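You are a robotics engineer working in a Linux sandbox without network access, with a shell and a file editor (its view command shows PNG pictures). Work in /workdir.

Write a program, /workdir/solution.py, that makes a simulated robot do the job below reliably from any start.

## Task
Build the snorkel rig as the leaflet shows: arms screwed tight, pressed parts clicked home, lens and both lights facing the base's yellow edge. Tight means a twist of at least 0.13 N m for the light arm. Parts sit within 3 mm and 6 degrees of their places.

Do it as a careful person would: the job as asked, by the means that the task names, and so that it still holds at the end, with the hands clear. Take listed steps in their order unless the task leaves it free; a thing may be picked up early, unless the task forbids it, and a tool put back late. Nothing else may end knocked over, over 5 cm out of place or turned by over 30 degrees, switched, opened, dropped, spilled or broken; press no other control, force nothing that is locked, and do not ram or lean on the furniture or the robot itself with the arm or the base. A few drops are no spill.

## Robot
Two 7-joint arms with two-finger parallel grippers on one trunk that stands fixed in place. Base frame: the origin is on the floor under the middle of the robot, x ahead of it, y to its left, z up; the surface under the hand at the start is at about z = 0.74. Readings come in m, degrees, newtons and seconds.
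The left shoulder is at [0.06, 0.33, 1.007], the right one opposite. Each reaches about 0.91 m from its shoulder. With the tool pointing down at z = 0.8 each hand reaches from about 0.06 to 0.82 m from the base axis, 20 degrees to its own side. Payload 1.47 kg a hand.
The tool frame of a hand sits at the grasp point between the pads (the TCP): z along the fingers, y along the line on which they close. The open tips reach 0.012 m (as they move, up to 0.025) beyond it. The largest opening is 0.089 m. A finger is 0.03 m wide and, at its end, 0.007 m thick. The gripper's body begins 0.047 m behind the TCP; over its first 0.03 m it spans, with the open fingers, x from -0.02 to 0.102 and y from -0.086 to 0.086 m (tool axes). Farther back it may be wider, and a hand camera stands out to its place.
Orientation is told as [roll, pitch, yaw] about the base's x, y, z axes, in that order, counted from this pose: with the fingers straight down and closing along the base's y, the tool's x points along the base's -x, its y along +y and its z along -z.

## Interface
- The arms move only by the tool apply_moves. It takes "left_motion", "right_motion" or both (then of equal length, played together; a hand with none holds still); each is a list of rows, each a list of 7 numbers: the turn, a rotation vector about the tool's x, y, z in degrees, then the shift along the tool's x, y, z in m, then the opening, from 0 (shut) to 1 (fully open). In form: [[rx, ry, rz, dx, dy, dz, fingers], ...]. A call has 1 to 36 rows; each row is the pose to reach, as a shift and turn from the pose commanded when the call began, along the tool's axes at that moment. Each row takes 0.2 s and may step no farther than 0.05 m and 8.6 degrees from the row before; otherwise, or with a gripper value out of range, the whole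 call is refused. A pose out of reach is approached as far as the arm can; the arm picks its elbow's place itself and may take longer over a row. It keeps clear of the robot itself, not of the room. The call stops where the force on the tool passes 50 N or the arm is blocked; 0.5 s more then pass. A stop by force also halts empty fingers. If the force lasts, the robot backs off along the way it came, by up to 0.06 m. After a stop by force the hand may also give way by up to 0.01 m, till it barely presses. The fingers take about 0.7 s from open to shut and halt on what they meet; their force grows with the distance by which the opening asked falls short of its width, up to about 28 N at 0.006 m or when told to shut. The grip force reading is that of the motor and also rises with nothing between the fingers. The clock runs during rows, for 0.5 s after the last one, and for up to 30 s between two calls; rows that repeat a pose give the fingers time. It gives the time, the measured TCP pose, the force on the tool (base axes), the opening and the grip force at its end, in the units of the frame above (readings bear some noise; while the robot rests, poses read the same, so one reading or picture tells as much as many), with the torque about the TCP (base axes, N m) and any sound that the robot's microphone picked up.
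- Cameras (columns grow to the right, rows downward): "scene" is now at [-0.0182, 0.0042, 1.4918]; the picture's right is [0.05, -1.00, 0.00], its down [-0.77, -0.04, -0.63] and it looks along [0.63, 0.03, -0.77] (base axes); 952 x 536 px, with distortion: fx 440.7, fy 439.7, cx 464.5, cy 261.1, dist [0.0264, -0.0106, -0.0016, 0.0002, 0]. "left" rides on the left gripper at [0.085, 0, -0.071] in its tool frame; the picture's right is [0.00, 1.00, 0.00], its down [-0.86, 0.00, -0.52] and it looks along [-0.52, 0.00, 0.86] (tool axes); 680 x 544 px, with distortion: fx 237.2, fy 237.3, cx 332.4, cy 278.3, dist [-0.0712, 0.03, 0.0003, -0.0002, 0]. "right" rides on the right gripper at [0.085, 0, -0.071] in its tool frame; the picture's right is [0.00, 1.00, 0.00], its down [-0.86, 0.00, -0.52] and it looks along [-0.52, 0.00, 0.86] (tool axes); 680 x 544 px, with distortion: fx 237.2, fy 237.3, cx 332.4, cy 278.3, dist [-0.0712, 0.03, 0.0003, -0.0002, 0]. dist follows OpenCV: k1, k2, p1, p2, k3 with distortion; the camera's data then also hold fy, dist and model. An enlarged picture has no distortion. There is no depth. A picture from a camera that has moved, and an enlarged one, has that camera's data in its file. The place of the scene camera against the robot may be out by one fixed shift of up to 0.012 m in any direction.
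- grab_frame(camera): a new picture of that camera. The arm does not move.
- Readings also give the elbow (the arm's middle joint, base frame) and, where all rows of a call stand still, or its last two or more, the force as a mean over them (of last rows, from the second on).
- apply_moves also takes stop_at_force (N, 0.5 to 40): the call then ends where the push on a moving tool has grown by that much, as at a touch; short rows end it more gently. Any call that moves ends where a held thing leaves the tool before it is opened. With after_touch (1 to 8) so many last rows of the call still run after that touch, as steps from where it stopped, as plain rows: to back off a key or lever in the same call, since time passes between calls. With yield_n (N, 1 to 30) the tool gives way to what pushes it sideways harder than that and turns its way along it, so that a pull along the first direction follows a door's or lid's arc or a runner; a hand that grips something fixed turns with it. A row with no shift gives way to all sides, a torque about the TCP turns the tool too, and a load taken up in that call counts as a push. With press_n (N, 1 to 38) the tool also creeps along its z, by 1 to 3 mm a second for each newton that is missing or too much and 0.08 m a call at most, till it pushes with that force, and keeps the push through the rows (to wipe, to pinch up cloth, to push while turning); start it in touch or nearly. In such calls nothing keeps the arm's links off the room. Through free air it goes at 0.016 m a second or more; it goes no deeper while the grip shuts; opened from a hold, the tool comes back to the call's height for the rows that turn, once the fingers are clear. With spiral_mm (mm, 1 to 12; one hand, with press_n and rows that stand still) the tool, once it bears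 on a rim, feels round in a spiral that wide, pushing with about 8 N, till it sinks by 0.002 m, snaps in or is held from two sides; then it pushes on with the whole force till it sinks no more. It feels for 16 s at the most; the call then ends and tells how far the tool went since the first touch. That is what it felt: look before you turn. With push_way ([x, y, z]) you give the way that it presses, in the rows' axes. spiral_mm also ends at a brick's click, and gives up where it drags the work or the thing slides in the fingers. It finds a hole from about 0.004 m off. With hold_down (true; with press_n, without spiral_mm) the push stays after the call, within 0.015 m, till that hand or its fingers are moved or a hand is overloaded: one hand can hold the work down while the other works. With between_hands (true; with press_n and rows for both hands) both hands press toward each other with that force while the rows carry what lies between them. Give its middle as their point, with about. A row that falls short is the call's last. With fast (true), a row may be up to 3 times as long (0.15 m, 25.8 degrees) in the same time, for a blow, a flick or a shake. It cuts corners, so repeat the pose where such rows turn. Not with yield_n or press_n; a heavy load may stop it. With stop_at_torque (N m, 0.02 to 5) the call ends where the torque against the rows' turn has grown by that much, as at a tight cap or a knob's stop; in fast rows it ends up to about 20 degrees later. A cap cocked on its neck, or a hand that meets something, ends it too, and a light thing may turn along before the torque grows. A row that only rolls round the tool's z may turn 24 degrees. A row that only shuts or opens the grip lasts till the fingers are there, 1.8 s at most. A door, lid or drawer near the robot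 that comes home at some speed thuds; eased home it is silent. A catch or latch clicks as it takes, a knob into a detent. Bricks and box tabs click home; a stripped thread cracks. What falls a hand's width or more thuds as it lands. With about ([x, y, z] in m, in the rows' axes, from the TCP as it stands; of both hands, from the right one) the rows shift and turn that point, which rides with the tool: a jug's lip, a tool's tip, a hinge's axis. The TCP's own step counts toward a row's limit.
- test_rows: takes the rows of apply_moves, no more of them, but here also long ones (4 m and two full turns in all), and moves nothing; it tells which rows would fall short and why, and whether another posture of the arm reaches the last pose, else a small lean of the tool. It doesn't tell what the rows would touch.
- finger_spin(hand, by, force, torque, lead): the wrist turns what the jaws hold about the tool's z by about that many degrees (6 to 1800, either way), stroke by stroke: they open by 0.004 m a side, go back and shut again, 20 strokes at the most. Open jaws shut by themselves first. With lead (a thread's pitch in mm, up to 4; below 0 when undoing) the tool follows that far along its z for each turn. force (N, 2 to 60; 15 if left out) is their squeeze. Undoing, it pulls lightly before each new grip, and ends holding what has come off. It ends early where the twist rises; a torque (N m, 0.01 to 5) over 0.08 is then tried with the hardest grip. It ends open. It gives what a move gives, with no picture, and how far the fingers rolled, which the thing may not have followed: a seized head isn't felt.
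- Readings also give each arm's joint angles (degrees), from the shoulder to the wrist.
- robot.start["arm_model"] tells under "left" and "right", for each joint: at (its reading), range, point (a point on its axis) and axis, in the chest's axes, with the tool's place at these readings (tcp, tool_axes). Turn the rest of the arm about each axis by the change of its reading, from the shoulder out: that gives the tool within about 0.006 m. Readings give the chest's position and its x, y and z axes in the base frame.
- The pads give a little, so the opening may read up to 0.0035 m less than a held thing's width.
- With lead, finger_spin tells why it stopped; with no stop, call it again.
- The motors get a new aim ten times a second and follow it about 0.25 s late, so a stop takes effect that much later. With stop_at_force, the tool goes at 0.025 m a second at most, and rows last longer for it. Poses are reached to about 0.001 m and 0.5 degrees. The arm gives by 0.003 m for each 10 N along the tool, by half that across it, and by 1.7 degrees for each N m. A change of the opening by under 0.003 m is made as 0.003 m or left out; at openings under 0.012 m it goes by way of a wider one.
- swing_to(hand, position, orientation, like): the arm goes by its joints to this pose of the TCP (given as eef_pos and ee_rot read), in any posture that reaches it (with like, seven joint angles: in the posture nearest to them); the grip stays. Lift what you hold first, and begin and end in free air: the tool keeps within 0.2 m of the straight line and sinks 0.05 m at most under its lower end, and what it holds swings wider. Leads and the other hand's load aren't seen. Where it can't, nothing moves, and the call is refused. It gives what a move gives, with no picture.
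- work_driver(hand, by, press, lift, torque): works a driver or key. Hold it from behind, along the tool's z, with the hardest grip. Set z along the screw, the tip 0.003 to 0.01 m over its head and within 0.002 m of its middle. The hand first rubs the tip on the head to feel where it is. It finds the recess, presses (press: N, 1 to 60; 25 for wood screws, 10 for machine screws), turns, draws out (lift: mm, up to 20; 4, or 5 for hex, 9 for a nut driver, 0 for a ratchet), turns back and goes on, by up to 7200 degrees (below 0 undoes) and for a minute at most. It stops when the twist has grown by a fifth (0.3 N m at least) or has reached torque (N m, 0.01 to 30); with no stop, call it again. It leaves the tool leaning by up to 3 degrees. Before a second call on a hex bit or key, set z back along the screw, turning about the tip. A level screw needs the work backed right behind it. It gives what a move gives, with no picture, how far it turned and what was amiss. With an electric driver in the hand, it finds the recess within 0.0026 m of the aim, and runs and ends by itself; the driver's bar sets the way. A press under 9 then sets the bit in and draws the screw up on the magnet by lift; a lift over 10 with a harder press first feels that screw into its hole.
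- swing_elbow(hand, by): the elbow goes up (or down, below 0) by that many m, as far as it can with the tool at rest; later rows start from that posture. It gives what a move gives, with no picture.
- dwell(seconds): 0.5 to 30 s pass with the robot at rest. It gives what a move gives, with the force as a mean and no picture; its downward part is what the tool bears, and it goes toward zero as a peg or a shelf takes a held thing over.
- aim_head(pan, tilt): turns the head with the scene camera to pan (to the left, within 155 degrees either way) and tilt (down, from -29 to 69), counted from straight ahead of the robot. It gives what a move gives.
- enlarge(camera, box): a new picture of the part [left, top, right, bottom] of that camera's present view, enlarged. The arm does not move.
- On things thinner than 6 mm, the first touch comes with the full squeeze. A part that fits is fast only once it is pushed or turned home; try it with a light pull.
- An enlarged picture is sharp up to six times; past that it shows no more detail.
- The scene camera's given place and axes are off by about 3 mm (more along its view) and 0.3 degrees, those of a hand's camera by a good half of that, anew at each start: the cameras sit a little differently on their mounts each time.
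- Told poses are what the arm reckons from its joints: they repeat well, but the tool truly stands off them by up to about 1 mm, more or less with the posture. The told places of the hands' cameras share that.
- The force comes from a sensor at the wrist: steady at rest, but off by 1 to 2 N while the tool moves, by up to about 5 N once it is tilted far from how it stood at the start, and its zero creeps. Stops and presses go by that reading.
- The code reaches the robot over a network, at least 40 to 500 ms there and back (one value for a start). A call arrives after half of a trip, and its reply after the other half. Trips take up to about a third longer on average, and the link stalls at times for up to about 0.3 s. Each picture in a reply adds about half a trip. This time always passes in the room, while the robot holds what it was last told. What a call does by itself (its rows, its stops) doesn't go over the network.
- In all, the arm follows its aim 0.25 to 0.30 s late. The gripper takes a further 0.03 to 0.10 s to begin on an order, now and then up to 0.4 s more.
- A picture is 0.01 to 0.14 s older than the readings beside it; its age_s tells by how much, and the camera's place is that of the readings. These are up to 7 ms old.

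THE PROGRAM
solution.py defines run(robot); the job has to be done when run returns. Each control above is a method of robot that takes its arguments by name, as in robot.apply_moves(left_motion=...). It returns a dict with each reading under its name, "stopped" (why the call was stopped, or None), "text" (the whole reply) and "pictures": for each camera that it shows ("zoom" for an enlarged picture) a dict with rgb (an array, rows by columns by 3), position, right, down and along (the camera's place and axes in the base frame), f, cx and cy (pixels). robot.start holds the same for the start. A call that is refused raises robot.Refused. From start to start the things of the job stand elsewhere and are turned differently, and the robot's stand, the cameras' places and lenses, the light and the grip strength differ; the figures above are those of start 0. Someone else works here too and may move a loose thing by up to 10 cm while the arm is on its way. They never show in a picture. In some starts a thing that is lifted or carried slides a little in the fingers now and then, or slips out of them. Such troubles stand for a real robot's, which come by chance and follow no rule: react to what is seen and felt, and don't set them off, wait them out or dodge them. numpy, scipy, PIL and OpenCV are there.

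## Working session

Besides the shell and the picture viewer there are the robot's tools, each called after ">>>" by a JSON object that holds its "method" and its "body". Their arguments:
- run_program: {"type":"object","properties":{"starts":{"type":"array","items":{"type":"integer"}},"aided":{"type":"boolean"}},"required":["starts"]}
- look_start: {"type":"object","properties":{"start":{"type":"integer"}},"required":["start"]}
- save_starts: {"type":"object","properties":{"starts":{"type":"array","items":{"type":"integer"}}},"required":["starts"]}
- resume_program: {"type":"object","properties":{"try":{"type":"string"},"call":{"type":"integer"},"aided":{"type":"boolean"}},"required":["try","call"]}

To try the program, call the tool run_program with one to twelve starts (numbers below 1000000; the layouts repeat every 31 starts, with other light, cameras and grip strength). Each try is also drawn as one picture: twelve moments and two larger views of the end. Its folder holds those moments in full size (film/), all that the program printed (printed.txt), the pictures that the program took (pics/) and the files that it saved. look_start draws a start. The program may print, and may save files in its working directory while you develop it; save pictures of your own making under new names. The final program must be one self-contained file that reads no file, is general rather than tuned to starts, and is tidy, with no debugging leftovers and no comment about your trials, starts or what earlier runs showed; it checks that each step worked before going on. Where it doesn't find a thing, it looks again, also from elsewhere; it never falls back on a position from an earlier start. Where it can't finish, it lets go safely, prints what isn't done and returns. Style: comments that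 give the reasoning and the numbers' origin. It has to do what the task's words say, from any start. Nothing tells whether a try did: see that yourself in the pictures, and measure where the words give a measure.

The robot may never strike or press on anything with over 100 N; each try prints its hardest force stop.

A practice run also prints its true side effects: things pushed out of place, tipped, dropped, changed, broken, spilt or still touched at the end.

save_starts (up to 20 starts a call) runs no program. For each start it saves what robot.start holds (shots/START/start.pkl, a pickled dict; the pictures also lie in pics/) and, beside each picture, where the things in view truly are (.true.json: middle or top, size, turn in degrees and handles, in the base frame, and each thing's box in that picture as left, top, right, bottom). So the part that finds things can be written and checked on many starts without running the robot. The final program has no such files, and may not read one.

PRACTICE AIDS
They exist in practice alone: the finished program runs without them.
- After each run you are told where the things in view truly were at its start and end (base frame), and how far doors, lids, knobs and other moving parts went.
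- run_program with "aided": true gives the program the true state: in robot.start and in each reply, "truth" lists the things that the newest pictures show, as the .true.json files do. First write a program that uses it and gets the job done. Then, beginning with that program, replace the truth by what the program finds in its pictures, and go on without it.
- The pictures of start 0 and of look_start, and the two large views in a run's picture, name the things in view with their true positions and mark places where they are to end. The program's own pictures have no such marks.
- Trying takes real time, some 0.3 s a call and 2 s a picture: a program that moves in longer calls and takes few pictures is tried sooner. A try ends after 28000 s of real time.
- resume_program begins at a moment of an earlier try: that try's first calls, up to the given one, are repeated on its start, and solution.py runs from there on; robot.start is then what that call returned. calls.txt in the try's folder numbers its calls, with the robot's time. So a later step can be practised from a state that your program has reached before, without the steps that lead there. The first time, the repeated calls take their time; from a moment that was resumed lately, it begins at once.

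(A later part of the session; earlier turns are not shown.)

```bash
cd /workdir; sed -n 331,640p src/50_work.py
```

```text
            if thing.kind.rough.gap(carry(inverse(shifted(start, height * UP) @ hand.hold), cloud)).min() > 3 * MM:
                break
        for _ in range(5):
            touched = hand.feel((start[2, 3] + height - hand.aim[2, 3]) * UP, 0.005, 4.5)
            if not touched and hand.load()[2] > -4:
                return
            if hand.load()[2] < -4:
                break
        hand.grope((start[2, 3] - hand.aim[2, 3]) * UP, 0.002)
        thing.lay(hand.aim @ hand.hold)
        self.barred.append((hand, start))
        self.let_go(hand)
        raise Trouble(f"the {thing.kind.name} is caught")

    def let_go(self, hand, room=RELEASE):
        hand.held = None
        hand.set_opening(hand.width + room)
        hand.move(backed(hand.aim, 0.05), metres=0.015)

    def put_down(self, hand, place):
        """Stands the held thing on the table, unless it has slid so much that this has to be planned anew."""
        thing, tool = hand.held, place @ inverse(hand.hold)
        if not self.travel(hand, shifted(tool, 0.025 * UP), tool):
            return
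        with contextlib.suppress(Trouble):  # what can't be made out is lowered by feel alone
            if self.measure_hold(hand):
                return
        hand.move(shifted(place @ inverse(hand.hold), 0.02 * UP), metres=0.015)
        if not hand.grope(-0.016 * UP, 0.004):
            hand.grope(-0.006 * UP, 0.001)
        thing.lay(place)
        self.let_go(hand, JAW_ROOM)
        self.inspect(hand, thing)

    def clear_hands(self, growth=()):
        """Puts down whatever is held: in a stable way if that can be done, else as it hangs."""
        bench = self.bench
        for hand, attempt in itertools.product(self.hands, range(8)):
            if thing := hand.held:
                route = Route(bench, self.hands, thing, None, hand, self.barred, np.vstack([bench.cloud(), *growth]))
                if route.found:
                    self.put_down(hand, route.end)
                elif spots := bench.free_spots():
                    place = spots[attempt % len(spots)]
                    self.put_down(hand, thing.kind.lying((hand.aim @ hand.hold)[:3, :3], *place))
        if any(hand.held for hand in self.hands):
            raise Trouble("there is nowhere to put a part down")

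    def take_stock(self):
        """Begins a step, or takes it up again: after a failed attempt, how the part lies is not taken on trust."""
        self.clear_hands()
        self.survey()
        if self.subject and self.subject.loose is not None:
            self.subject.views = []
            self.study(self.subject)

    def stage(self, seats):
        """Brings forward the parts that no arm would get at past the rig, once it has grown by these seats."""
        bench = self.bench
        self.take_stock()
        growth = [carry(shifted(bench.base.pose @ seat.place, 0.02 * UP), seat.kind.cloud) for seat in seats]
        cut_off = bench.loose(*(seat.kind for seat in seats))
        cloud = np.vstack([bench.cloud(*cut_off), *growth])  # the parts won't be in each other's way for long
        for _ in range(10):
            cut_off = [thing for thing in cut_off if not Route(bench, self.hands, thing, None, cloud=cloud).found]
            if not cut_off:
                return
            thing, route = self.choose(cut_off, None)
            if self.take(thing, route):
                self.lift(route.hand, LIFT)
                self.clear_hands(growth)

    # ---- Mounting

    def lookout(self, hand, seat, tool):
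        """The pose near a seat from which the camera sees most of its mouth past the held part."""
        bench, load = self.bench, (hand.held.kind.rough, hand.hold)
        receiver, cloud = seat.receiver.thing if seat.receiver else bench.base, bench.cloud()
        over = shifted(tool, (seat.travel + 0.02) * UP)
        room = min(0.01, clearance(hand, over, hand.opening, cloud, load)) - MM

        def merit(T):
            if not np.isfinite(hand.effort(T)) or clearance(hand, T, hand.opening, cloud, load) < room:
                return -np.inf
            others = [(hand.held.kind.shape, T @ hand.hold), *bench.bodies(receiver)]
            points, _, weight, _ = hand.camera.frame(T).edges_of(*receiver.body, others, seat.zone(bench))
            nearest = np.linalg.norm(points[:, None] - seat.zone(bench)[0], axis=2).argmin(1)
            return np.bincount(nearest, weight, len(seat.mouths)).min()
        ahead = unit(tool[:3, 0] * (1, 1, 0))
        return max([over, *(shifted(over, turn(UP, a) @ ahead * 0.035) for a in range(90, 271, 45))], key=merit)

    def sight(self, hand, seat):
        """Measures the part in the hand and its seat with the same camera; tells whether the part has slid."""
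        bench, kind = self.bench, hand.held.kind
        mouths, span = seat.zone(bench)
        wide = hand.camera.look(carry(bench.base.pose, bench.base.kind.rough.hull), 0.01)
        close = [hand.camera.look(np.vstack([mouth - span * UP / 2, mouth]), 0.8 * span) for mouth in mouths]
        slid = self.measure_hold(hand, close)
        load = (kind.shape, hand.aim @ hand.hold)
        self.locate_rig([wide, *close], [load])
        receiver = seat.receiver.thing if seat.receiver else bench.base
        nominal = bench.base.pose @ seat.receiver.place if seat.receiver else bench.base.pose
        T, met = fit(close, [receiver.body], stiffness((0.15, 0.15, 0.5), (1, 1, 0.3)), 2 * MM,
                     [load, *bench.bodies(receiver)], nominal, seat.zone(bench))
        if met > 0.35 and seat.receiver:
            receiver.seat = inverse(bench.base.pose) @ T
        elif met > 0.35:
            receiver.lay(T)
        return slid

    def spiral(self, hand):
        """Feels round on the rim for the way in, lightly, since 7 N sideways would drag the base."""
        why = hand.play([hand.aim] * 3, press_n=5, spiral_mm=3, push_way=(-UP @ hand.aim[:3, :3]).tolist())
        return not re.search("slid|drag", str(why))

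    def peck(self, hand, seat, level):
        """Seeks the way in by straight pushes. A spiral high on the rig would rock it and walk it round.

        A peg's chamfer and play take up 1.1 mm, so places 1.9 mm apart leave no gap.
        """
        middle = shifted(hand.aim, (level + seat.travel + 2.5 * MM - hand.aim[2, 3]) * UP)
        for radius, first_angle in ((1.9, 0), (3.3, 30), (3.8, 0)):
            for angle in range(first_angle, 360, 60):
                over = shifted(middle, turn(UP, angle) @ X * radius * MM)
                hand.play([shifted(hand.aim, (over - hand.aim)[2, 3] * UP), over, over])
                hand.feel(-(seat.travel + 2.5 * MM) * UP, force=9)
                if hand.pose[2, 3] - level < seat.travel / 2:
                    return True
        return False

    def insert(self, hand, seat, level):
        """Lowers the part till the hand is at this level; tells whether it got as far as the catch or thread.

        A light touch stops it first. Then it pushes harder, as a chamfer or a snug fit may ask, and if that
        doesn't help it searches, once.
        """
        enough, may_search = seat.travel - 2.5 * MM if seat.fixing == "screw" else CATCH, True
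        for force in (4, *[9] * 7):
            before = hand.pose[2, 3] - level
            hand.feel(-(before + 2.5 * MM) * UP, force=force)
            if hand.pose[2, 3] - level < enough:
                return True
            if before - (hand.pose[2, 3] - level) > MM:
                hand.bear(0)
            elif may_search and (self.peck(hand, seat, level) if seat.aimed else self.spiral(hand)):
                may_search = False
            else:
                break
        return False

    def press(self, hand):
        """Presses harder step by step till the catch clicks, as push fits take 6 to 30 N; tells whether it holds."""
        for push in (7, 13, 19, 25, 30, 34):
            if not hand.clicked:
                hand.bear(push)
        hand.bear(0)
        if hand.clicked:
            return True
        # No click was heard, so a pull has to tell; 4 N is too little to raise the base.
        hand.bear(-4)
        hand.bear(-4)
        holds = hand.load()[2] < -3
        hand.bear(0)
        return holds

    def screw(self, hand, seat, level):
        """Runs an arm down its thread; tells whether it came tight, and at the bottom."""
        axis = seat.pose(self.bench)[:3, 3]
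        # The wrist turns about the tool's own axis, so that is where the arm has to be.
        if np.hypot(*hand.hold[:2, 3]) > 1.5 * MM or lean_of(hand.hold @ pose(rotation=HANGING)) > 2:
            hand.set_opening(hand.width + RELEASE)
            hand.move(pose((*axis[:2], hand.aim[2, 3]), tool_axes(yaw_and_lean(hand.aim)[0])))
        fresh, tight, turned = hand.pose[2, 3] - level > CATCH, False, 0
        for twist in TWISTS:
            if not tight:
                tight, rolled = hand.spin(1440, twist)
                turned += rolled
        # The thread takes three turns. Tight within the first, it has started askew.
        if fresh and tight and turned < 360:
            hand.spin(-540, TWISTS[0])
            return False
        return tight

    def drive(self, hand, seat, level):
        """Takes the held part down into its seat, makes it fast and lets go; False if it sticks, still held."""
        thing, base, start, hand.clicked = hand.held, self.bench.base, hand.aim, False
        if not self.insert(hand, seat, level):
            return False
        # The part has found the seat, so that is where the rig is, whether it was misjudged or has been dragged.
        base.lay(shifted(base.pose, (hand.pose - start)[:3, 3] * (1, 1, 0)))
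        if seat.fixing == "press" and not self.press(hand):
            return False
        felt = seat.fixing != "screw" or self.screw(hand, seat, level)
        thing.lose(shifted(seat.pose(self.bench), np.clip(hand.pose[2, 3] - level, 0, seat.travel) * UP))
        self.let_go(hand)
        self.verify(hand, thing, seat, felt)
        if seat.thing is None:
            raise Trouble(f"the {thing.kind.name} isn't home")
        return True

    def mount(self, hand, seat, end):
        """Puts the held part in its seat, unless it has slid so much that this has to be planned anew."""
        bench = self.bench
        spin = inverse(seat.pose(bench)) @ end
        for _ in range(2):
            tool = seat.pose(bench) @ spin @ inverse(hand.hold)
            if not self.travel(hand, self.lookout(hand, seat, tool), tool) or self.sight(hand, seat):
                return
            tool = seat.pose(bench) @ spin @ inverse(hand.hold)
            hand.move(*(shifted(tool, (seat.travel + over) * UP) for over in (0.015, 0.003)), metres=0.015)
            hand.unloaded = hand.force
            if self.drive(hand, seat, tool[2, 3]):
                return
            self.lift(hand, tool[2, 3] + seat.travel + 0.015 - hand.aim[2, 3])
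        self.barred.append((hand, tool))
        raise Trouble(f"the {seat.kind.name} doesn't go in")

    def verify(self, hand, thing, seat, felt):
        """Looks whether a part is in its seat, on its way in, or not there; tells whether it was seen.

        Unless it is plainly home it is also looked at from another side. If it was felt to go home,
        a poor sight of it will do; what has to be made fast counts only then.
        """
        bench, kind, finders = self.bench, thing.kind, []
        home, others = seat.pose(bench), bench.bodies(thing)
        hull = carry(home, kind.rough.hull)
        points = np.vstack([hull, hull + min(seat.travel, 0.03) * UP])

        def fitted(rise):
            T, _ = fit([finder.view for finder in finders], [(kind.shape, shifted(home, rise * UP))],
                       stiffness((1, 1, 3), (0.4, 0.4, 3)), 4 * MM, others)
            return np.mean([finder.score(kind, T, others)[0] for finder in finders]) - 0.1 * (rise > 0), T

        while hand:
            finders.insert(0, hand.camera.finder(hand.camera.look(points, 0.012), hull.mean(0)))
            score, T = fitted(0)
            if score < 0.75:
                score, T = max(map(fitted, np.arange(0, seat.travel + 0.005, 0.005)), key=first)
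            plain = score > FOUND and (T - home)[2, 3] < 4 * MM
            hand = None if plain or len(finders) > 1 else self.hover(points, finders)
        if score < (0.25 if felt else FOUND):
            return False
        rise = (T - home)[2, 3] if felt else seat.rise(bench, T)
        if felt if seat.fixing else rise < 4 * MM:
            thing.seat, seat.thing = inverse(bench.base.pose) @ home, thing
        else:
            thing.lay(T, finders)
        return True

    def fill(self, seat):
        """Brings a part to this seat, by way of the table where it has to; each turn of the loop plans anew."""
        bench, goal = self.bench, seat
        self.take_stock()
        for thing in bench.missing():
            if thing.kind is seat.kind and seat.thing is None:
                self.hunt(thing, seat)
        for _ in range(30):
            if seat.thing:
                return
            if hand := next((hand for hand in self.hands if hand.held), None):
                route = Route(bench, self.hands, hand.held, goal, hand, self.barred)
                if not route.found:
                    break
                if route.final:
                    self.mount(hand, seat, route.end)
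                else:
                    self.put_down(hand, route.end)
                continue
            parts = sorted(bench.loose(seat.kind), key=lambda thing: distance(thing.pose, seat.pose(bench)))
            thing, route = self.choose(parts, seat)
            hand, goal = route.hand, route.seat
            if self.take(thing, route):
                # A part that is already part of the way in is driven on from there.
                rise = seat.rise(bench, hand.aim @ hand.hold) if goal else np.inf
                if rise > seat.mouths[0, 2] - 2 * MM or not self.drive(hand, seat, hand.aim[2, 3] - rise):
                    self.lift(hand, LIFT)
        if seat.thing is None:
            raise Trouble(f"no way takes the {seat.kind.name} home")

    def persist(self, step, *arguments):
        """Takes a step up again after each trouble; gives the last one if it never got through."""
        self.barred, self.bench.mistaken, self.subject, trouble = [], [], None, None
        for _ in range(ATTEMPTS):
            try:
                return step(*arguments)
            except Exception as error:  # a refused call or a fit that breaks down is met like any Trouble
                trouble = error
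                if isinstance(error, Blocked) and self.errand:
                    self.barred.append(self.errand)
        return trouble

    def build(self):
        seats = leaflet_seats()
        trouble = self.persist(self.set_up)
        for i, seat in enumerate(seats):
            if not trouble and seats[i - 1].kind.name == "bar":  # the arms come next, which double the rig's height
                self.persist(self.stage, seats[i:])
            trouble = trouble or self.persist(self.fill, seat)
        self.persist(self.clear_hands)
        self.persist(self.park)
        if trouble:
            print(f"Stopped: {trouble}. Not mounted:", ", ".join(seat.kind.name for seat in seats if not seat.thing))
        else:
            print("The snorkel rig is built.")


def run(robot):
    Builder(robot).build()
```

```bash
cd /workdir; cat src/15_parts.py
```

```text
# ----------------------------------------------------------------------------------------------
# The parts of the kit
#
# Sizes are in mm, measured on the kit with the hand cameras. Each part's frame stands on its
# bottom with z up, x along the base and -y toward the yellow edge, as the leaflet has it.
# ----------------------------------------------------------------------------------------------

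# Hue and its tolerance (degrees), then the ranges of saturation and value, measured on the kit
# with each camera's colours scaled so that the green table reads TABLE_RGB. The greys have no hue:
# they are told from the table by their tint and from each other mostly by their outlines.
TABLE_RGB = np.array([146.0, 160.0, 140.0])
COLOURS = {
    "orange": (24, 7, (0.80, 1.0), (0.15, 1.0)),
    "wood": (26, 7, (0.45, 0.76), (0.15, 0.8)),
    "red": (4, 11, (0.45, 1.0), (0.15, 1.0)),
    "yellow": (47, 7, (0.50, 1.0), (0.25, 1.0)),
    "green": (78, 18, (0.46, 1.0), (0.10, 1.0)),
    "teal": (173, 18, (0.38, 1.0), (0.10, 0.8)),
    "blue": (213, 12, (0.45, 1.0), (0.10, 1.0)),
    "purple": (280, 18, (0.27, 1.0), (0.10, 0.9)),
    "black": (0, 180, (0.0, 1.0), (0.0, 0.20)),
    "slate": (0, 180, (0.0, 0.25), (0.08, 0.40)),
    "steel": (0, 180, (0.0, 0.24), (0.2, 1.0)),
    "clear": (0, 180, (0.0, 0.16), (0.28, 0.65)),
    "white": (0, 180, (0.0, 0.17), (0.36, 1.0)),
}
COLOUR_INDEX = {name: i for i, name in enumerate(COLOURS)}


def base_shape(s):
    s.box((-125, 125), (-40, 40), (0, 10), "slate", 1.5).box((-70, 70), (-42, -35.5), (4.7, 10.2), "yellow", 0.3)
    for side in (-1, 1):
        s.rod(5, (10, 100), "steel", (100 * side, 0, 0)).rod(4, (100, 114), "steel", (100 * side, 0, 0), chamfer=1.15)
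        s.box((44.2 * side, 47.2 * side), (-20.2, 20.2), (8, 17), "steel", 0.3)
    s.box((-47.2, 47.2), (20.2, 23.2), (8, 17), "steel", 0.3)
    for x in ((-47.2, -32.5), (16.5, 47.2)):
        s.box(x, (-23.2, -20.2), (8, 17), "steel", 0.3)


def housing_shape(s):
    for side in (-1, 1):
        s.box((-43, 43), (19 * side, 15.8 * side), (0, 42), "clear", 0.4)
        s.box((43 * side, 39.8 * side), (-15.8, 15.8), (0, 42), "clear", 0.4)
        s.box((-8 + 21.4 * side, -8 + 19.2 * side), (-32, -19), (0, 30), "black", 0.3)
        for y in ((-32, -29.6), (-23.6, -19)):
            s.box((-8 + 14.5 * side, -8 + 19.2 * side), y, (0, 30), "black", 0.3)
    s.box((23.85, 26.5), (-15.8, 15.8), (3.2, 40), "clear", 0.4)
    s.box((-39.8, 39.8), (-15.8, 15.8), (0, 3.2), "clear", weight=0)
    s.box((-27.2, 11.2), (-32, -19), (0, 3.2), "black", 0.3)
    s.rod(14.2, (-23.5, -19), None, (-8, 0, 21), axis=1, weight=0.3)


def camera_shape(s):
    s.box((-31, 31), (-12.1, 15), (0, 52), "white", 2.9)
    s.rod(5, (51, 52.4), "red", (18, 1.5, 0)).rod(11.3, (-14.6, -11), "black", (1.5, 0, 20), axis=1)
    s.box((-25, 25), (14, 15.2), (8, 44), "black", weight=0.3)


def cartridge_shape(s):
    s.box((-6, 6), (-14.5, 14.5), (0, 52), "purple", 1.2)


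def lid_shape(s):
    s.box((-46.7, 46.7), (-22.7, 22.7), (0, 22.8), "teal", 1.0)
    s.box((-21.5, 21.5), (-11.6, 11.6), (22, 25.7), "black", 0.3)


def filter_shape(s):
    s.box((-17.5, 17.5), (-2.55, 2.55), (0, 35.3), "red", 0.5).box((-10.5, 10.5), (-2.45, 2.45), (34.5, 68), "red", 0.5)


def grip_shape(s):
    s.turned([(0, 0), (13.6, 0), (15, 1.4), (15, 84.6), (5.4, 84.6), (0, 84.6)], "blue")


def bar_shape(s):
    s.box((-116, 116), (-14, 14), (0, 8), "steel", 0.7).rod(4.9, (8, 17), "steel", chamfer=0.8)
    for x in (-100, 100):
        s.rod(5.9, (7.9, 8.05), None, (x, 0, 0))


def arm_shape(s):
    s.rod(13, (0, 15.5)).rod(7.87, (15.5, 103.1), "black").rod(5, (103.1, 114.2), "steel", chamfer=1.2)


def float_shape(s):
    s.turned([(0, 0), (22, 0), (23, 1), (23, 41), (22, 42), (9.8, 42), (8.6, 40.8), (0, 40.8)], "orange")


def level_shape(s):
    s.rod(13.1, (0, 6.6), "black").rod(13, (6.6, 14.9), "green")
    s.rod(13.1, (14.9, 16.4), chamfer=0.7).rod(11, (16.3, 16.5), "green")


def light_shape(s):
    barrel = [(0, -30.5), (14.4, -30.5), (16, -29), (16, 28), (13, 31), (0, 31)]
    s.turned(barrel, "yellow", (0, 0, 29), axis=1).rod(16.4, (-29, -16), "black", (0, 0, 29), axis=1)
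    s.turned([(0, 0), (10.1, 0), (11, 0.9), (11, 20), (0, 20)], "black").rod(5.3, (-0.05, 0.1))


def stand_shape(s):
    s.box((-35, 35), (-25, 25), (0, 16), "wood", 0.5)


def board_shape(s):
    s.box((-70, 70), (-98, 98), (0, 12), "wood", 1.0)


def rest_shape(s):
    s.box((-59, 59), (-11, 11), (0, 4), "wood")
    for x in (-65, 65):
        s.box((x - 6, x + 6), (-25, 25), (0, 14), "wood", 0.5)


def leaflet_shape(s):
    s.box((-212.5, 212.5), (0, 3), (0, 303), "white")
    for depth in (15, 40, 70, 100):  # the wedge that it leans on, in steps
        s.box((-210, 210), (3, depth), (0.6 * depth, 300 - 1.73 * depth), weight=0)


def tip_reach(width):
    """How far the fingertips stand beyond the TCP at an opening, as felt on the table."""
    return np.interp(width / MM, (30, 45, 60, 75, 89), (24.6, 23.4, 21, 17.2, 12)) * MM


@functools.cache
def finger_shape(opening):
    """Both fingers in the tool frame at an opening in whole mm, as the hand cameras show them on average:
    pad, plate and rib, whose edges are exact, and the links behind them, which only hide things."""
    half, tip = opening / 2, tip_reach(opening * MM) / MM - 1.4

    def build(s):
        for side in (-1, 1):
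            s.box((-14.5, 14.8), (side * half, side * (half + 2.6)), (tip - 36, tip + 0.1), None, 0.3)
            s.box((-14.7, 15.3), (side * (half + 2.4), side * (half + 7.6)), (tip - 39, tip - 0.1), None, 0.5)
            s.box((-8, 8.2), (side * (half + 7), side * (half + 13.7)), (tip - 39, tip - 6), None, 0.3)
            s.box((-15, 15), (side * (half + 2), side * (half + 40)), (tip - 70, tip - 32), weight=0)
    return Shape(build, 1.0)


@functools.cache
def gripper_shape(opening):
    """The room that a hand takes up in its tool frame at an opening in whole mm, measured in the head camera.

    All but the fingers is drawn some 5 mm too large, since it is known less well.
    """
    half, tip = opening / 2, tip_reach(opening * MM) / MM
    elbow, elbow_z = 57 + 0.41 * opening, -33 - 0.33 * opening

    def build(s):
        for side in (-1, 1):
            s.box((-15, 15), (side * half, side * (half + 7.5)), (tip - 39, tip))
            s.box((-8, 8), (side * (half + 7), side * (half + 13.5)), (tip - 55, tip - 8))
            s.box((-15, 15), (side * half, side * (half + 17)), (tip - 58, tip - 37))
            s.box((-12, 12), (side * (half + 15), side * (half + elbow + 15) / 2), (-90, tip - 42))
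            s.box((-12, 12), (side * 40, side * elbow), (-100, (tip - 42 + elbow_z) / 2))
        s.box((-30, 30), (-55, 55), (-80, -44)).box((-59, 42), (-55, 55), (-135, -75))
        s.box((68, 114), (-20, 20), (-105, -55)).box((30, 95), (-20, 20), (-128, -85))
        s.rod(60, (-310, -130))
    return Shape(build, 200.0)


X, Y, Z = np.eye(3)
BLOCK_SIDES = (Y, -Y, X, -X, Z)
DEPTHS = np.array([5.5, 8.5, 11.5, 16, 22, 30, 42]) * MM  # how far the tips may pass over a face
HAND_EYE = np.array([0.085, 0, -0.071])  # a hand's camera in its tool frame, by the robot's description


def resting(down):
    """The rotation that lays a part with this direction of its own pointing down."""
    return Rotation.align_vectors([-UP], [unit(down)])[0].as_matrix()


class Kind:
    """One sort of thing: its shapes, the colour to seek it by, the ways it can lie and be held.

    period is the turn about its z after which it is the same again (0 if round); a tube is also the
    same upside down. usual and fallen name its own directions that may point down as it is laid out,
    and after a fall; it is put down only in a stable way. raised is how high its holder stands it; askew
    names an axis about which it may lie rolled; a soft kind gives in the jaws; from the blind side its turn can't be told.
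    A half turn about one of the flips leaves its outline as it was, but not the marks on its faces.
    A pinch is a closing axis and the block (x, y, z ranges) between the two faces that the pads
    may press on; on a round part these faces are lines. The first pinch is the best.
    """

    def __init__(self, name, build, colour, count=1, period=360, usual=(-Z,), fallen=(), stable=(), pinches=(),
                 raised=0.0, tube=False, askew=(), soft=False, blind=(0, 0, 0), flips=()):
        self.name, self.colour, self.count, self.period = name, colour, count, period
        self.raised, self.askew, self.soft = raised * MM, askew, soft
        self.usual, self.fallen = [resting(d) for d in usual], [resting(d) for d in fallen]
        self.stable = [resting(d) for d in stable] or self.usual + self.fallen
        self.tumbled = [resting(turn(UP, round_about) @ turn(Y, over) @ -Z) for over in range(22, 180 if fallen and not tube else 90, 22)
                        for round_about in spaced(0, period, 25 / np.sin(np.radians(over)))]
        self.shape = Shape(build, 2.0 if name != "leaflet" else 8.0)
        self.rough = Shape(build, min(max(3.0, self.shape.radius / MM / 20), 8.0))
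        self.cloud = np.vstack([self.rough.hull[::2], self.rough.patches[:, :3]])
        self.spins = [pose(rotation=turn(UP, angle)) for angle in range(0, 360, period or 15)]
        self.alike = self.spins + [pose((0, 0, self.shape.top), turn(X, 180)) @ spin for spin in self.spins if tube]
        self.flips = [pose(self.shape.middle, turn(axis, 180)) @ pose(-self.shape.middle) for axis in flips]
        self.downs = np.array([-(R @ same[:3, :3])[2] for R in self.stable + self.fallen for same in self.alike])
        self.grasps = [(T, width, firmness, rank + 3 * (unit(carry(T, HAND_EYE) - self.shape.middle) @ blind > 0.85))
                       for rank, pinch in enumerate(pinches) for T, width, firmness in self.grasps_on(*pinch)]

    @staticmethod
    def grasps_on(axis, *block):
        """(tool pose in the part's frame, width, firmness) for every way round to pinch this block.

        Firmness is the depth of the grip, but far less on a mere stub or off the part's middle, where
        a push would tip it. A stub may also lie near a corner of the pads, which lets a leaning hand
        reach down to it. A low part can be turned over with the pads' corners off the table only
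        between leans of 35 and 55 degrees, and no more than 4.8 mm deep. A plate that lies flat is taken by
        its edges with those corners, which end 1.4 mm over the table.
        """
        low, high = np.array(block, float).T * MM
        middle, size = (low + high) / 2, high - low
        face = np.stack(np.meshgrid(*np.linspace(low, high, 25).T), -1).reshape(-1, 3) - middle
        width, stub, plate = size @ axis, size.max() < 0.012, axis[1] == 0 and 0 < size[1] < 6 * MM
        turning = (35, 145, 215, 325) if not stub and (size * (1 - axis)).max() < 0.02 else ()
        for closing, angle in itertools.product((axis, -axis), (*range(0, 360, 10), *turning)):
            along = turn(closing, angle) @ (Y if axis[2] else -Z)
            across = np.cross(closing, along)
            axes, tips = np.c_[across, closing, along], along * tip_reach(width)
            for aside, depth in itertools.product((-0.01, 0, 0.01) if stub else (0,), DEPTHS if angle % 10 == 0 else [0.0048]):
                covered = face[np.abs(face @ across - aside) < 0.012] @ along
                if depth < np.ptp(covered) + 0.012:
                    tcp = middle + across * aside + along * (covered.min() + depth) - tips
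                    firmness = min(depth, 6 * MM) / 2 if stub else depth / 10 if abs(middle[0]) > 0.02 else depth
                    yield pose(tcp, axes), width, firmness
            if plate and abs(along[1]) > 0.5:
                down = Y * np.sign(along[1])
                corner = 0.015 * across * np.sign(round(across @ down, 3))
                yield pose(middle + down * (size[1] / 2 - 1.4 * MM) - corner - tips, axes), width, 3 * MM

    def nearest_alike(self, T, other):
        """Of the poses that leave the thing as it is at T, the one that is turned least from another."""
        return min((T @ same for same in self.alike), key=lambda P: angle_between(P, other))

    def lying(self, rotation, x, y, floor):
        """Its pose with this rotation and its middle over (x, y), resting on a level floor."""
        lowest = (self.shape.hull @ rotation[2]).min()
        middle = rotation @ self.shape.middle
        return pose((x - middle[0], y - middle[1], floor - lowest), rotation)

    def all_yaws(self, rotations, place, floor, step=None):
        """Poses at a place for these rotations, by default in steps that move its ends by some 5 mm."""
        step = step or np.clip(np.degrees(5 * MM / self.shape.radius), 3, 10)
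        return [self.lying(turn(UP, yaw) @ R, *place[:2], floor) for R in rotations
                for yaw in np.arange(0, max(self.period, 1) if abs(R[2, 2]) > 0.999 else 360, step)]


def round_pinch(radius, z):
    return [(Y, (0, 0), (-radius, radius), z)]


# In the order in which they are sought: plain and large things first, so that the greys are
# looked for only where nothing else explains the picture.
KINDS = {kind.name: kind for kind in (
    Kind("leaflet", leaflet_shape, "white", usual=[turn(X, 30) @ -Z]),
    Kind("base", base_shape, "slate"),
    Kind("float", float_shape, "orange", 4, 0, fallen=[X], pinches=round_pinch(23, (0, 42)), tube=True),
    Kind("grip", grip_shape, "blue", 2, 0, fallen=[X], pinches=round_pinch(14.9, (0, 84.6)), tube=True, soft=True),
    Kind("lid", lid_shape, "teal", 1, 180, fallen=(Z, Y, X), flips=[X],
         pinches=[(Y, (-45, 45), (-22.7, 22.7), (0, 23)), (Z, (-45, 45), (-22, 22), (0, 25))]),
    Kind("cartridge", cartridge_shape, "purple", 1, 180, fallen=(X, Y),
         pinches=[(axis, (-6, 6), (-14.5, 14.5), (0, 52)) for axis in (X, Y)]),
    Kind("level", level_shape, "green", 1, 0, fallen=(X, Z), flips=[X], pinches=round_pinch(13, (0, 16.5))),
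    # A light rests on its barrel and its socket, 80 degrees over, unless it leans or its bezel's ribs hold it.
    Kind("light", light_shape, "yellow", 2, usual=[turn(Y, a) @ -Z for a in (80, -80, 55, -55, 105, -105, 135, -135, 165, -165)],
         pinches=[(Y, (-9, 9), (-31, 31), (20, 38)), (X, (-16, 16), (-14, 27), (29, 29)), (Z, (0, 0), (-9, 9), (0, 45))],
         fallen=(-Z, Y, -Y), stable=(-Z, Y, -Y, turn(Y, 80) @ -Z, turn(Y, -80) @ -Z), askew=[Y], blind=Z, flips=[Z]),
    Kind("filter", filter_shape, "red", 1, 180, fallen=(Y, X, turn(Y, -12) @ X), raised=6,
         pinches=[(axis, (-10.6, 10.6), (-2.45, 2.45), (38, 68)) for axis in (Y, X)]
         + [(Y, (-17.5, 17.5), (-2.55, 2.55), (0, 35))]),
    Kind("board", board_shape, "wood", 1, 180),
    Kind("stand", stand_shape, "wood", 1, 180),
    Kind("rest", rest_shape, "wood", 1, 180),
    Kind("arm", arm_shape, "black", 2, 0, fallen=[turn(Y, -3.4) @ X], raised=12, pinches=round_pinch(7.8, (20, 104))),
    # The bar may lie with one edge on a block of its rest.
    Kind("bar", bar_shape, "steel", 1, 180, usual=[turn(X, a) @ -Z for a in (0, 20, 40)], stable=[-Z], askew=[X],
         pinches=[(Y, (-15, 15), (-14, 14), (0, 8)), (X, (-4.9, 4.9), (0, 0), (8, 17))]),
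    Kind("camera", camera_shape, "white", fallen=BLOCK_SIDES, flips=(X, Y, Z),
         pinches=[(axis, (-31, 31), (-15, 15), (0, 52)) for axis in (Y, X)]),
    # The filter's holder leaves the housing's front bare only above it and at the cartridge's end.
    Kind("housing", housing_shape, "clear", fallen=BLOCK_SIDES,
         pinches=[(Y, (-43, 43), (-19, 19), (31, 42)), (Y, (19, 43), (-19, 19), (0, 42)),
                  (Z, (-43, 43), (-19, 19), (0, 42))]),
)}


class Seat:
    """Where a part belongs on the base (mm), and how it goes there.

    It slides the last travel mm in or on the receiver, an earlier seat's part or else the base, and
    then rests, is pressed or is screwed. The receiver's edges within span mm of the mouths (in the
    part's frame) are what the hand aims by. lean is the hand's lean that costs as much as a limit.
    An aimed part gets its heading from the hand alone, and keeps it once it has clicked.
    """

    def __init__(self, name, place, travel, span, receiver=None, fixing=None, lean=18.0, mouths=None, aimed=False):
        self.kind, self.place, self.receiver, self.aimed = KINDS[name], pose(np.array(place) * MM), receiver, aimed
        self.travel, self.span, self.fixing, self.lean = travel * MM, span * MM, fixing, lean
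        self.mouths = np.array(mouths or [(0, 0, travel)]) * MM
        self.thing = None

    def pose(self, bench):
        """Its pose in the room, by where the receiver actually sits."""
        if self.receiver is None:
            return bench.base.pose @ self.place
        return self.receiver.thing.pose @ inverse(self.receiver.place) @ self.place

    def zone(self, bench):
        return carry(self.pose(bench), self.mouths), self.span

    def rise(self, bench, T):
        """How far over this seat a part at T is, if it is in line with it by the job's 3 mm and 6 degrees.

        Where the seat doesn't guide it, half of those degrees are left for errors.
        """
        home = self.pose(bench)
        T = self.kind.nearest_alike(T, home)
        shift = (T - home)[:3, 3]
        turned = angle_between(home, T) if self.kind.period else lean_of(T)
        return shift[2] if np.hypot(*shift[:2]) < 3 * MM and turned < (3 if self.aimed else 6) else np.inf


def leaflet_seats():
    """The seats of the leaflet's steps 2 to 10, in its order."""
    posts = (-100, 100)
    housing = Seat("housing", (0, 0, 11), 6, 60, fixing="press")
    bar = Seat("bar", (0, 0, 95.5), 18.5, 25, mouths=[(x, 0, 18.5) for x in posts])
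    arms = [Seat("arm", (x, 0, 104), 10, 25, fixing="screw", lean=0.5) for x in posts]
    return [
        housing,
        Seat("cartridge", (33.15, 0, 14.8), 38.5, 35, housing),
        Seat("camera", (-8, 0, 14.8), 38.5, 45, housing),
        Seat("lid", (0, 0, 47.2), 20, 55, housing, "press"),
        Seat("filter", (-8, -26.6, 14.4), 56, 32, housing, mouths=[(0, 0, 27)]),
        *(Seat("grip", (x, 0, 11), 103, 30) for x in posts),
        bar,
        *arms,
        *(Seat("float", (x, 0, z), 218 - z, 40, arm) for z in (120, 162) for x, arm in zip(posts, arms)),
        Seat("level", (0, 0, 104), 8.5, 30, bar, "press"),
        *(Seat("light", (x, 0, 207.5), 10.7, 20, arm, "press", lean=32, aimed=True) for x, arm in zip(posts, arms)),
    ]
```

```bash
cd /workdir; cat src/28_bench.py; cat dev/t_logic.py; cat dev/synth.py
```

```text
# ----------------------------------------------------------------------------------------------
# What is known of the table and the things on it
# ----------------------------------------------------------------------------------------------

FOUND, SURE = 0.5, 0.65  # scores: a wrong thing or pose stays under the first, a right one mostly passes the second
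FURNITURE = ("leaflet", "board", "stand", "rest")
ON_TABLE, ASKEW = stiffness((0.3, 0.3, 5), (6, 6, 0.3)), stiffness(8, (6, 6, 0.3))
CLOSE_FLAT, CLOSE_ASKEW = stiffness((0.3, 0.3, 5), (6, 6, 0.5)), stiffness(8, 7)
RIG_ON_TABLE = stiffness((0.1, 0.1, 1.5), (3, 3, 0.5))

# Rounds of a search: the score that counts, how many of the usual, fallen and tumbled ways of lying
# are tried, at how many patches of the thing's colour, and how far round each (in the thing's radii).
FROM_AFAR = ((0.7, 1, 5, 0.6), (0.6, 1, 5, 0.6), (0.6, 2, 5, 0.6), (FOUND, 2, 5, 0.6), (FOUND, 1, 5, 1.0))
FROM_NEAR = ((0.75, 2, 3, 0.9), (FOUND, 3, 2, 0.9))


def lowered(kind, T, eye, floor=TABLE_Z):
    """T slid along the line of sight, which a picture tells least about, till the thing touches a level floor."""
    way = eye - carry(T, kind.shape.middle)
    return shifted(T, way / way[2] * (floor - carry(T, kind.shape.hull)[:, 2].min()))


class Thing:
    """A thing of the kit: loose at a pose, mounted at a seat (a pose on the base), or neither:
    then it is in a hand or not found."""

    def __init__(self, kind, base=None):
        self.kind, self.base = kind, base
        self.loose = self.seat = None
        self.views = []  # finders of the hands' cameras, since it came to lie where it is
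        self.last = None  # its likeliest pose while it is lost

    @property
    def pose(self):
        if self.seat is None:
            return self.loose
        return None if self.base.pose is None else self.base.pose @ self.seat

    @property
    def body(self):
        return self.kind.shape, self.pose

    @property
    def middle(self):
        return carry(self.pose, self.kind.shape.middle)

    def lay(self, T, views=()):
        self.loose, self.views = T, list(views)
        if T is not None:
            self.last = None

    def lose(self, last):
        self.loose, self.views, self.last = None, [], last


class Bench:
    def __init__(self):
        self.base = Thing(KINDS["base"])
        self.things = [self.base] + [Thing(kind, self.base) for kind in KINDS.values() if kind.name != "base"
                                     for _ in range(kind.count)]
        self.rim = None
        self.covered = np.zeros((0, 3))  # points of the table that the head doesn't see bare
        self.lane = np.zeros((0, 3))  # points over which an arm has to reach, and nothing is put down
        self.strays = []  # point clouds of what the head sees there and can't name
        self.mistaken = []  # (kind, place) of finds that a close look didn't bear out

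    def all(self, *names):
        return [thing for thing in self.things if thing.kind.name in names]

    def placed(self, *without):
        return [thing for thing in self.things if thing.pose is not None and thing not in without]

    def loose(self, *kinds):
        return [thing for thing in self.things if thing.loose is not None and thing.kind in kinds]

    def missing(self):
        return [thing for thing in self.things
                if thing.loose is None and thing.seat is None and thing.kind.name not in FURNITURE]

    def bodies(self, *without):
        return [thing.body for thing in self.placed(*without)]

    def riders(self, thing, T):
        """The mounted parts that come along if this thing is at T: none but for the base."""
        return [(other.kind.shape, T @ other.seat) for other in self.things
                if other.seat is not None and thing is self.base]

    def inland(self, points):
        """How far inside the table's rim each point lies."""
        return np.array([cv2.pointPolygonTest(self.rim, (float(p[0]), float(p[1])), True) for p in points])

    def rested(self, thing, T, eye=None):
        """T set exactly as the thing has to rest there, or None if it may be leaning on something.

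        Clear of all else it lies on the table in one of its few ways. Among other things only standing
        upright is sure: on the table or a holder, or at any height in a seat of the rig.
        """
        kind, floor = thing.kind, TABLE_Z
        points, middle = carry(T, kind.rough.hull), carry(T, kind.shape.middle)
        if all(shape.gap(carry(inverse(P), points)).min() > 8 * MM for shape, P in self.bodies(thing)):
            down = T[:3, :3] @ kind.downs[(kind.downs @ T[2, :3]).argmin()]
            flat = pose(middle, resting(down) @ T[:3, :3]) @ pose(-kind.shape.middle)
            return lowered(kind, flat, middle + UP if eye is None else eye) if down[2] < np.cos(np.radians(160)) else None
        for name, height in (("stand", 6), ("board", 12), ("base", 10)):
            holder, = self.all(name)
            if holder is not thing and holder.pose is not None:
                if holder.kind.shape.gap(carry(inverse(holder.pose), [[*T[:2, 3], TABLE_Z + 5 * MM]])) < 0:
                    floor = max(TABLE_Z + height * MM, T[2, 3] if name == "base" else 0)
        return upright(*T[:2, 3], floor, yaw_of(T)) if lean_of(T) < 3 and abs(T[2, 3] - floor) < 3 * MM else None

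    def cloud(self, *without):
        """Points on all that a hand could hit, the wall behind the table included."""
        ends = self.rim[np.argsort(self.rim[:, 0])[2:]]
        wall = [(*xy, z) for xy in np.linspace(*ends, 40) for z in np.arange(TABLE_Z, 1.3, 0.04)]
        lost = [carry(thing.last, thing.kind.cloud) for thing in self.missing() if thing.last is not None]
        known = [carry(thing.pose, thing.kind.cloud) for thing in self.placed(*without)]
        return np.vstack([wall, *known, *lost, *self.strays])

    def free_spots(self, *without, count=6):
        """Places with room to put a part down, seen to be bare, near the robot where both hands get at them."""
        spots = level_grid((0.3, 0.62), (-0.5, 0.5), 0.02).reshape(-1, 3)
        taken = np.vstack([self.cloud(*without), self.lane])
        room = np.minimum(cKDTree(taken[:, :2]).query(spots[:, :2])[0], self.inland(spots))
        unsure = cKDTree(self.covered).query(spots)[0] < 0.05
        merit = np.minimum(room, 0.11) - 0.15 * np.hypot(spots[:, 0] - 0.4, 0.5 * spots[:, 1]) - 0.1 * unsure
        merit[room < 0.05] = -np.inf
        picks = []
        while len(picks) < count and np.isfinite(merit.max()):
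            picks.append(spots[merit.argmax()])
            merit[np.linalg.norm(spots - picks[-1], axis=1) < 0.1] = -np.inf
        return picks

    def find_table(self, finder):
        """Takes the table's rim, and the leaflet from the wide patch of table that it hides."""
        grid = level_grid((0.1, 1.25), (-0.85, 0.85), 5 * MM)

        def largest(mask, rows, columns):
            mask = cv2.morphologyEx(mask.astype(np.uint8), cv2.MORPH_OPEN, np.ones((rows, columns), np.uint8))
            _, labels, stats, _ = cv2.connectedComponentsWithStats(mask, connectivity=4)
            return labels == 1 + stats[1:, 4].argmax() if len(stats) > 1 else mask > 0
        top = largest(finder.bare(grid), 5, 5)
        self.rim = cv2.boxPoints(cv2.minAreaRect(grid[top][:, :2].astype(np.float32)))
        within = (self.inland(grid.reshape(-1, 3)) > 0.02).reshape(top.shape)
        patch = grid[largest(within & ~top, 9, 61)]
        if len(patch):
            leaflet, = self.all("leaflet")
            kind, foot = leaflet.kind, patch[patch[:, 0] < patch[:, 0].min() + 0.05]
            T = pose((foot[:, 0].min(), foot[:, 1].mean(), TABLE_Z), turn(UP, -90) @ kind.usual[0])
            fits = [fit([finder.view], [(kind.shape, shifted(T, by))], stiffness((1, 1, 5), (20, 20, 1)), 0.012)[0]
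                    for by in level_grid((-0.18, 0.1), (-0.06, 0.061), 0.015, 0).reshape(-1, 3)]
            leaflet.lay(max(fits, key=lambda P: finder.rating(kind, P, [])))

    def review(self, finder):
        """Notes where the table is bare; gives the loose things that the view no longer shows at their places."""
        grid = level_grid((0.24, 0.7), (-0.58, 0.58), 5 * MM)
        self.covered = grid[cv2.dilate(finder.bare(grid).astype(np.uint8), np.ones((2, 2))) == 0]

        def gone(thing):
            others = self.bodies(thing)
            T, _ = fit([finder.view], [thing.body], stiffness(1, 3), 3 * MM, others)
            score, in_sight = finder.score(thing.kind, T, others)
            return in_sight > 0.3 and (score < 0.45 or distance(T, thing.pose) > 0.008)
        return [thing for thing in self.placed(*self.all("leaflet")) if thing.seat is None and gone(thing)]

    def check_heading(self, view):
        """Work on the rig can turn it about a post, and from an arm's top a hand doesn't see that.

        The head's word on it is good to half a degree. A right fit meets over 55 % of the edges, a wrong one fewer.
        """
        base = self.base
        others = [thing.body for thing in self.placed(base) if thing.seat is None]

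        def fitted(degrees, x):
            T = base.pose @ pose((x, 0, 0), turn(UP, degrees)) @ pose((-x, 0, 0))
            return fit([view], [(base.kind.shape, T), *self.riders(base, T)], RIG_ON_TABLE, 4 * MM, others)
        best = fitted(0, 0)
        if best[1] < 0.55:
            turned = max(itertools.starmap(fitted, itertools.product((-8, -5, -2, 2, 5, 8), (-0.1, 0, 0.1))), key=second)
            best = turned if turned[1] > best[1] + 0.08 else best
        if best[1] > 0.45 and angle_between(best[0], base.pose) > 1:
            base.lay(best[0])

    def settled(self, kind, T, eye):
        """T slid along the line of sight till the thing rests on the table, the base or a wooden holder."""
        if kind.name in FURNITURE or kind.name == "base" or kind.raised and lean_of(T) < 20:
            return T
        holders = [thing.body for thing in self.all("board", "stand", "rest", "base") if thing.pose is not None]
        for height in range(17):
            T = lowered(kind, T, eye, TABLE_Z + height * MM)
            if all(shape.gap(carry(inverse(P) @ T, kind.rough.hull)).min() > -1.5 * MM for shape, P in holders):
                break
        return T

    def clashes(self, kind, T):
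        """Whether a part at this pose would sit deep inside another. Holders don't count: heights are found later."""
        points, middle = carry(T, kind.rough.patches[:, :3]), carry(T, kind.shape.middle)
        return kind.colour != "wood" and any(
            thing.kind is kind and np.linalg.norm(thing.middle - middle) < 0.02
            or (thing.kind.shape.gap(carry(inverse(thing.pose), points)) < 0).mean() > 0.04
            for thing in self.placed() if thing.kind.colour != "wood")

    def seek(self, finder, things, rounds):
        """Seeks these things anew. The surest finds are taken first, as they explain rival patches away.

        What isn't found stays where it was believed to be: an obstacle, and a place to look at closely.
        From afar it takes a good score to overrule what a hand's camera has seen.
        """
        believed, tried, eye = {thing: (thing.loose, thing.views) for thing in things}, {}, finder.view.eye
        for thing in things:
            thing.lay(None)
        for (least, ways, seeds, width), thing in itertools.product(rounds, things):
            if thing.loose is not None:
                continue
            kind, known = thing.kind, self.bodies()
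            best = (max(least, 0.75) if believed[thing][1] and rounds is FROM_AFAR else least, None)
            rivals, last = finder.rivals(kind, known), believed[thing][0] if thing.last is None else thing.last
            wrong = [place for other, place in self.mistaken if other is kind and rounds is FROM_AFAR]
            for way, place in itertools.product(range(ways), finder.seeds(kind, rivals, self.rim)[:seeds]):
                key = (kind.name, way, width, *np.round(place[:2] / 0.01))
                if key not in tried:
                    rotations = (kind.usual, kind.fallen, kind.tumbled)[way]
                    poses = kind.all_yaws(rotations, place, TABLE_Z + kind.raised * (way == 0), 15 * (way == 2))
                    spread = ASKEW if way or kind.askew else ON_TABLE
                    tried[key] = [fit([finder.view], [(kind.shape, self.settled(kind, T, eye))], spread, 5 * MM, known)[0]
                                  for T in finder.search(kind, poses, max(0.02, width * kind.shape.radius), rivals)]
                for T in tried[key]:
                    # A thing seldom tips over unless it was dropped, and seldom gets much over 10 cm away.
                    doubt = way * (0.12 if thing.last is None and rounds is FROM_AFAR else 0.03)
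                    doubt += 0 if last is None else 0.3 * max(0.0, distance(T, last) - 0.12)
                    rating = finder.rating(kind, T, known + self.riders(thing, T), rivals) - doubt
                    fresh = all(np.linalg.norm(carry(T, kind.shape.middle) - place) > 0.015 for place in wrong)
                    if rating > best[0] and fresh and not self.clashes(kind, T):
                        best = (rating, T)
                if best[0] > 0.8:
                    break
            thing.lay(best[1])
        for thing, (T, views) in believed.items():
            if thing.loose is not None:
                thing.lay(self.settled(thing.kind, thing.loose, eye))
            elif T is not None and not (thing.kind.count > 1 and self.clashes(thing.kind, T)):
                thing.lay(T, views)

    def pin_down(self, finder, thing, radius):
        """Takes a loose thing's exact pose from a close view, about radius from where it was; gives its score."""
        kind, before, others = thing.kind, thing.pose, self.bodies(thing)
        sure = 0.85 if kind.askew else SURE  # a light's barrel fits however it is rolled

        def fitted(T, views, spread=CLOSE_ASKEW):
            T, _ = fit([each.view for each in views], [(kind.shape, T)], spread, 5 * MM, others)
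            ratings = [each.rating(kind, T, others) for each in views]
            sunk = TABLE_Z - carry(T, kind.shape.hull)[:, 2].min()  # one view can suit a pose that is in the table
            return min(ratings[0], np.mean(ratings)) - 15 * max(0.0, sunk - 4 * MM), T, views

        def flat(starts, views):
            poses = [P for P in (self.rested(thing, T, finder.view.eye) for T in starts) if P is not None]
            return max((fitted(P, views, CLOSE_FLAT) for P in poses), key=first, default=(-1, before, []))

        def climbed(starts, views):
            """A free fit can bend to the picture's errors, so it has to be clearly better than a flat one.
            Edges pull only from a few mm away, so it is also begun tipped to each side."""
            level = flat(starts, views)
            if level[0] > sure:
                return level
            best = max((fitted(T, views) for T in starts), key=first)
            tip = np.clip(6 * MM / kind.shape.radius, 0.06, 0.2)
            for _ in range(3):
                about = carry(best[1], kind.shape.middle)
                tipped = max((fitted(nudged(best[1], np.r_[way * tip, 0, 0, 0], about), views)
                              for way in (X, -X, Y, -Y)), key=first)
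                if tipped[0] < best[0] + 0.01:
                    break
                best = tipped
            level = max(level, flat([best[1]], views), key=first)
            return level if level[0] > best[0] - 0.08 else best

        @functools.cache
        def nearby():
            middle, floor = carry(before, kind.shape.middle), max(carry(before, kind.shape.hull)[:, 2].min(), TABLE_Z)
            poses = kind.all_yaws([before[:3, :3], *(kind.usual if kind.askew else [])], middle, floor)
            rolled = [lowered(kind, nudged(before, np.r_[before[:3, :3] @ axis * angle, 0, 0, 0], middle), finder.view.eye, floor)
                      for axis in kind.askew for angle in np.radians(range(-90, 91, 15))]
            return [before, *rolled, *finder.search(kind, poses, radius, finder.rivals(kind, others))]

        @functools.cache
        def otherwise():
            self.seek(finder, [thing], FROM_NEAR)
            return [before if thing.pose is None else thing.pose]

        def sought(views):
            best = climbed([before], views) if len(views) > 1 else (-1, before, [])
            for starts in (nearby, otherwise):
                if best[0] < sure:
                    found = climbed(starts(), views)
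                    # While the thing passes at its place, a better likeness elsewhere is something else.
                    if found[0] > best[0] + 0.08 and (best[0] < FOUND or distance(found[1], before) < 0.08):
                        best = found
            return best

        # Earlier views tell what one alone can't, but count only as long as the thing hasn't moved.
        score, T, views = sought([finder, *thing.views[:2]])
        if score < FOUND and len(views) > 1:
            score, T, views = sought([finder])
        for flipped in [T @ flip for flip in kind.flips]:
            if fitted(flipped, views)[0] > score and (found := climbed([flipped], views))[0] > score + 0.03:
                score, T, views = found
        thing.lay(kind.nearest_alike(T, before), views)
        return score
# planning-only run of the Builder: t_logic.py real RUN... | t_logic.py SEED0 SEED1
exec(open('/workdir/dev/synth.py').read().replace("exec(open('/workdir/dev/cases.py').read())","exec(open('/workdir/dev/cases.py').read().replace(\"source('40')\",\"source('99')\"))"))
class Fake:
    def __init__(s): s.start=pickle.load(open('/workdir/shots/0/start.pkl','rb'))
def nm(t): return f'{t.kind.name}{(t.middle[:2]*1e3).round().astype(int)}'.replace(' ',',').replace(',,',',').replace('[,','[')
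class Logic(Builder):
    def set_up(s): pass
    def park(s,*a): pass
    def survey(s): pass
    def study(s,t): t.views=[0,0]
    def lift(s,*a): pass
    def hunt(s,t,seat): raise Trouble('missing')
    def take(s,t,R):
        h=R.hand; s.was=nm(t); h.held,h.hold,h.width,h.firmness,h.sunk=t,inverse(R.grasp),R.width,R.firm,0; t.lay(None); s.aside=R.seat is None; s.skew=abs(R.firm-1.9*MM)<1e-9
        h.aim=R.start@R.grasp; return True
    def fill(s,seat):
        for t in s.bench.all(seat.kind.name):
            if t.seat is not None and distance(t.seat,seat.place)<.01: seat.thing=t
        return Builder.fill(s,seat)
    def drive(s,*a): return False
    def put_down(s,h,P): s.log.append(('MOVE ' if s.aside else '')+('SKEW ' if s.skew else '')+(s.was if s.aside else h.held.kind.name)); h.held.lay(P); h.held=None
    def mount(s,h,seat,end): h.held.seat,seat.thing,h.held=seat.place,h.held,None
    def persist(s,step,*a):
        t=Builder.persist(s,step,*a)
        if t: s.log.append(f'FAIL({step.__name__}) {t!r}'[:60]+(f' {nm(s.subject)} y{yaw_of(s.subject.pose):.0f} l{lean_of(s.subject.pose):.0f}' if s.subject and s.subject.pose is not None else ''))
        return t
ATTEMPTS=4
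import io
def go(b,tag):
    B=Logic(Fake()); B.bench=b; B.log=[]; t0=time.time()
    with contextlib.redirect_stdout(io.StringIO()): B.build()
    print(tag,f'{time.time()-t0:.0f}s',*B.log,flush=True); return B
if __name__=='__main__':
    if sys.argv[1]=='real':
        for r in sys.argv[2:]:
            r,_,n=r.partition(':'); go(load_case(glob.glob(f'/workdir/runs/{r}/cases/{int(n or 1):03d}_*')[0])['bench'],r)
    elif sys.argv[1]=='seeds':
        for seed in sys.argv[2:]: go(synth(int(seed)),seed)
    else:
        for seed in range(int(sys.argv[1]),int(sys.argv[2])): go(synth(seed),seed)
# synthetic layouts mixed from the surveyed ones
exec(open('/workdir/dev/cases.py').read())
import os
if os.path.exists('/tmp/pool.pkl'): POOL=pickle.load(open('/tmp/pool.pkl','rb'))
else:
    POOL=[]
    for r in open('/tmp/layouts').read().split():
        c=pickle.load(open(f'/workdir/runs/{r}/cases/001_survey.pkl','rb')); POOL.append((c['rim'],[(n,l) for n,l,s in c['things']]))
    pickle.dump(POOL,open('/tmp/pool.pkl','wb'))
GROUPS=[('base',),('board','arm'),('stand','filter'),('rest','bar')]
def synth(seed):
    rng=np.random.default_rng(seed)
    while True:
        b=Bench(); rim,L=POOL[rng.integers(len(POOL))]; b.rim=rim; b.all('leaflet')[0].lay(dict(L)['leaflet']); ok=True
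        def free(ths):
            oth=[t for t in b.placed(*ths)]
            for t in ths:
                P=carry(t.pose,t.kind.rough.hull)
                if b.inland(P[::5]).min()<.02: return False
                if oth and cKDTree(np.vstack([carry(o.pose,o.kind.cloud)[:,:2] for o in oth])).query(carry(t.pose,t.kind.cloud)[:,:2])[0].min()<.022: return False
            return True
        groups=[(b.all(*g),g) for g in GROUPS]+[([t],(t.kind.name,)) for t in b.things if not any(t.kind.name in g for g in GROUPS) and t.kind.name!='leaflet']
        for ths,g in groups:
            for _ in range(60):
                _,L=POOL[rng.integers(len(POOL))]; src=[(n,l) for n,l in L if n in g]
                if len(g)==1: src=[src[rng.integers(len(src))]]
                if any(l is None and n!='rest' for n,l in src): continue
                c=[l for n,l in src if l is not None][0][:3,3]; yaw=rng.uniform(-180,180) if len(g)==1 and g[0]!='cartridge' else rng.uniform(-8,8)
                M=pose(c+np.r_[rng.normal(0,.012,2),0],turn(UP,yaw))@pose(-c)
                for t,(n,l) in zip(ths,src): assert t.kind.name==n; t.lay(None if l is None else M@l)
                if free([t for t in ths if t.pose is not None]): break
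            else: ok=False; break
        if ok:
            for t in b.placed():
                if t.kind.name not in FURNITURE and (T:=b.rested(t,t.pose)) is not None: t.lay(T)
            return b
```

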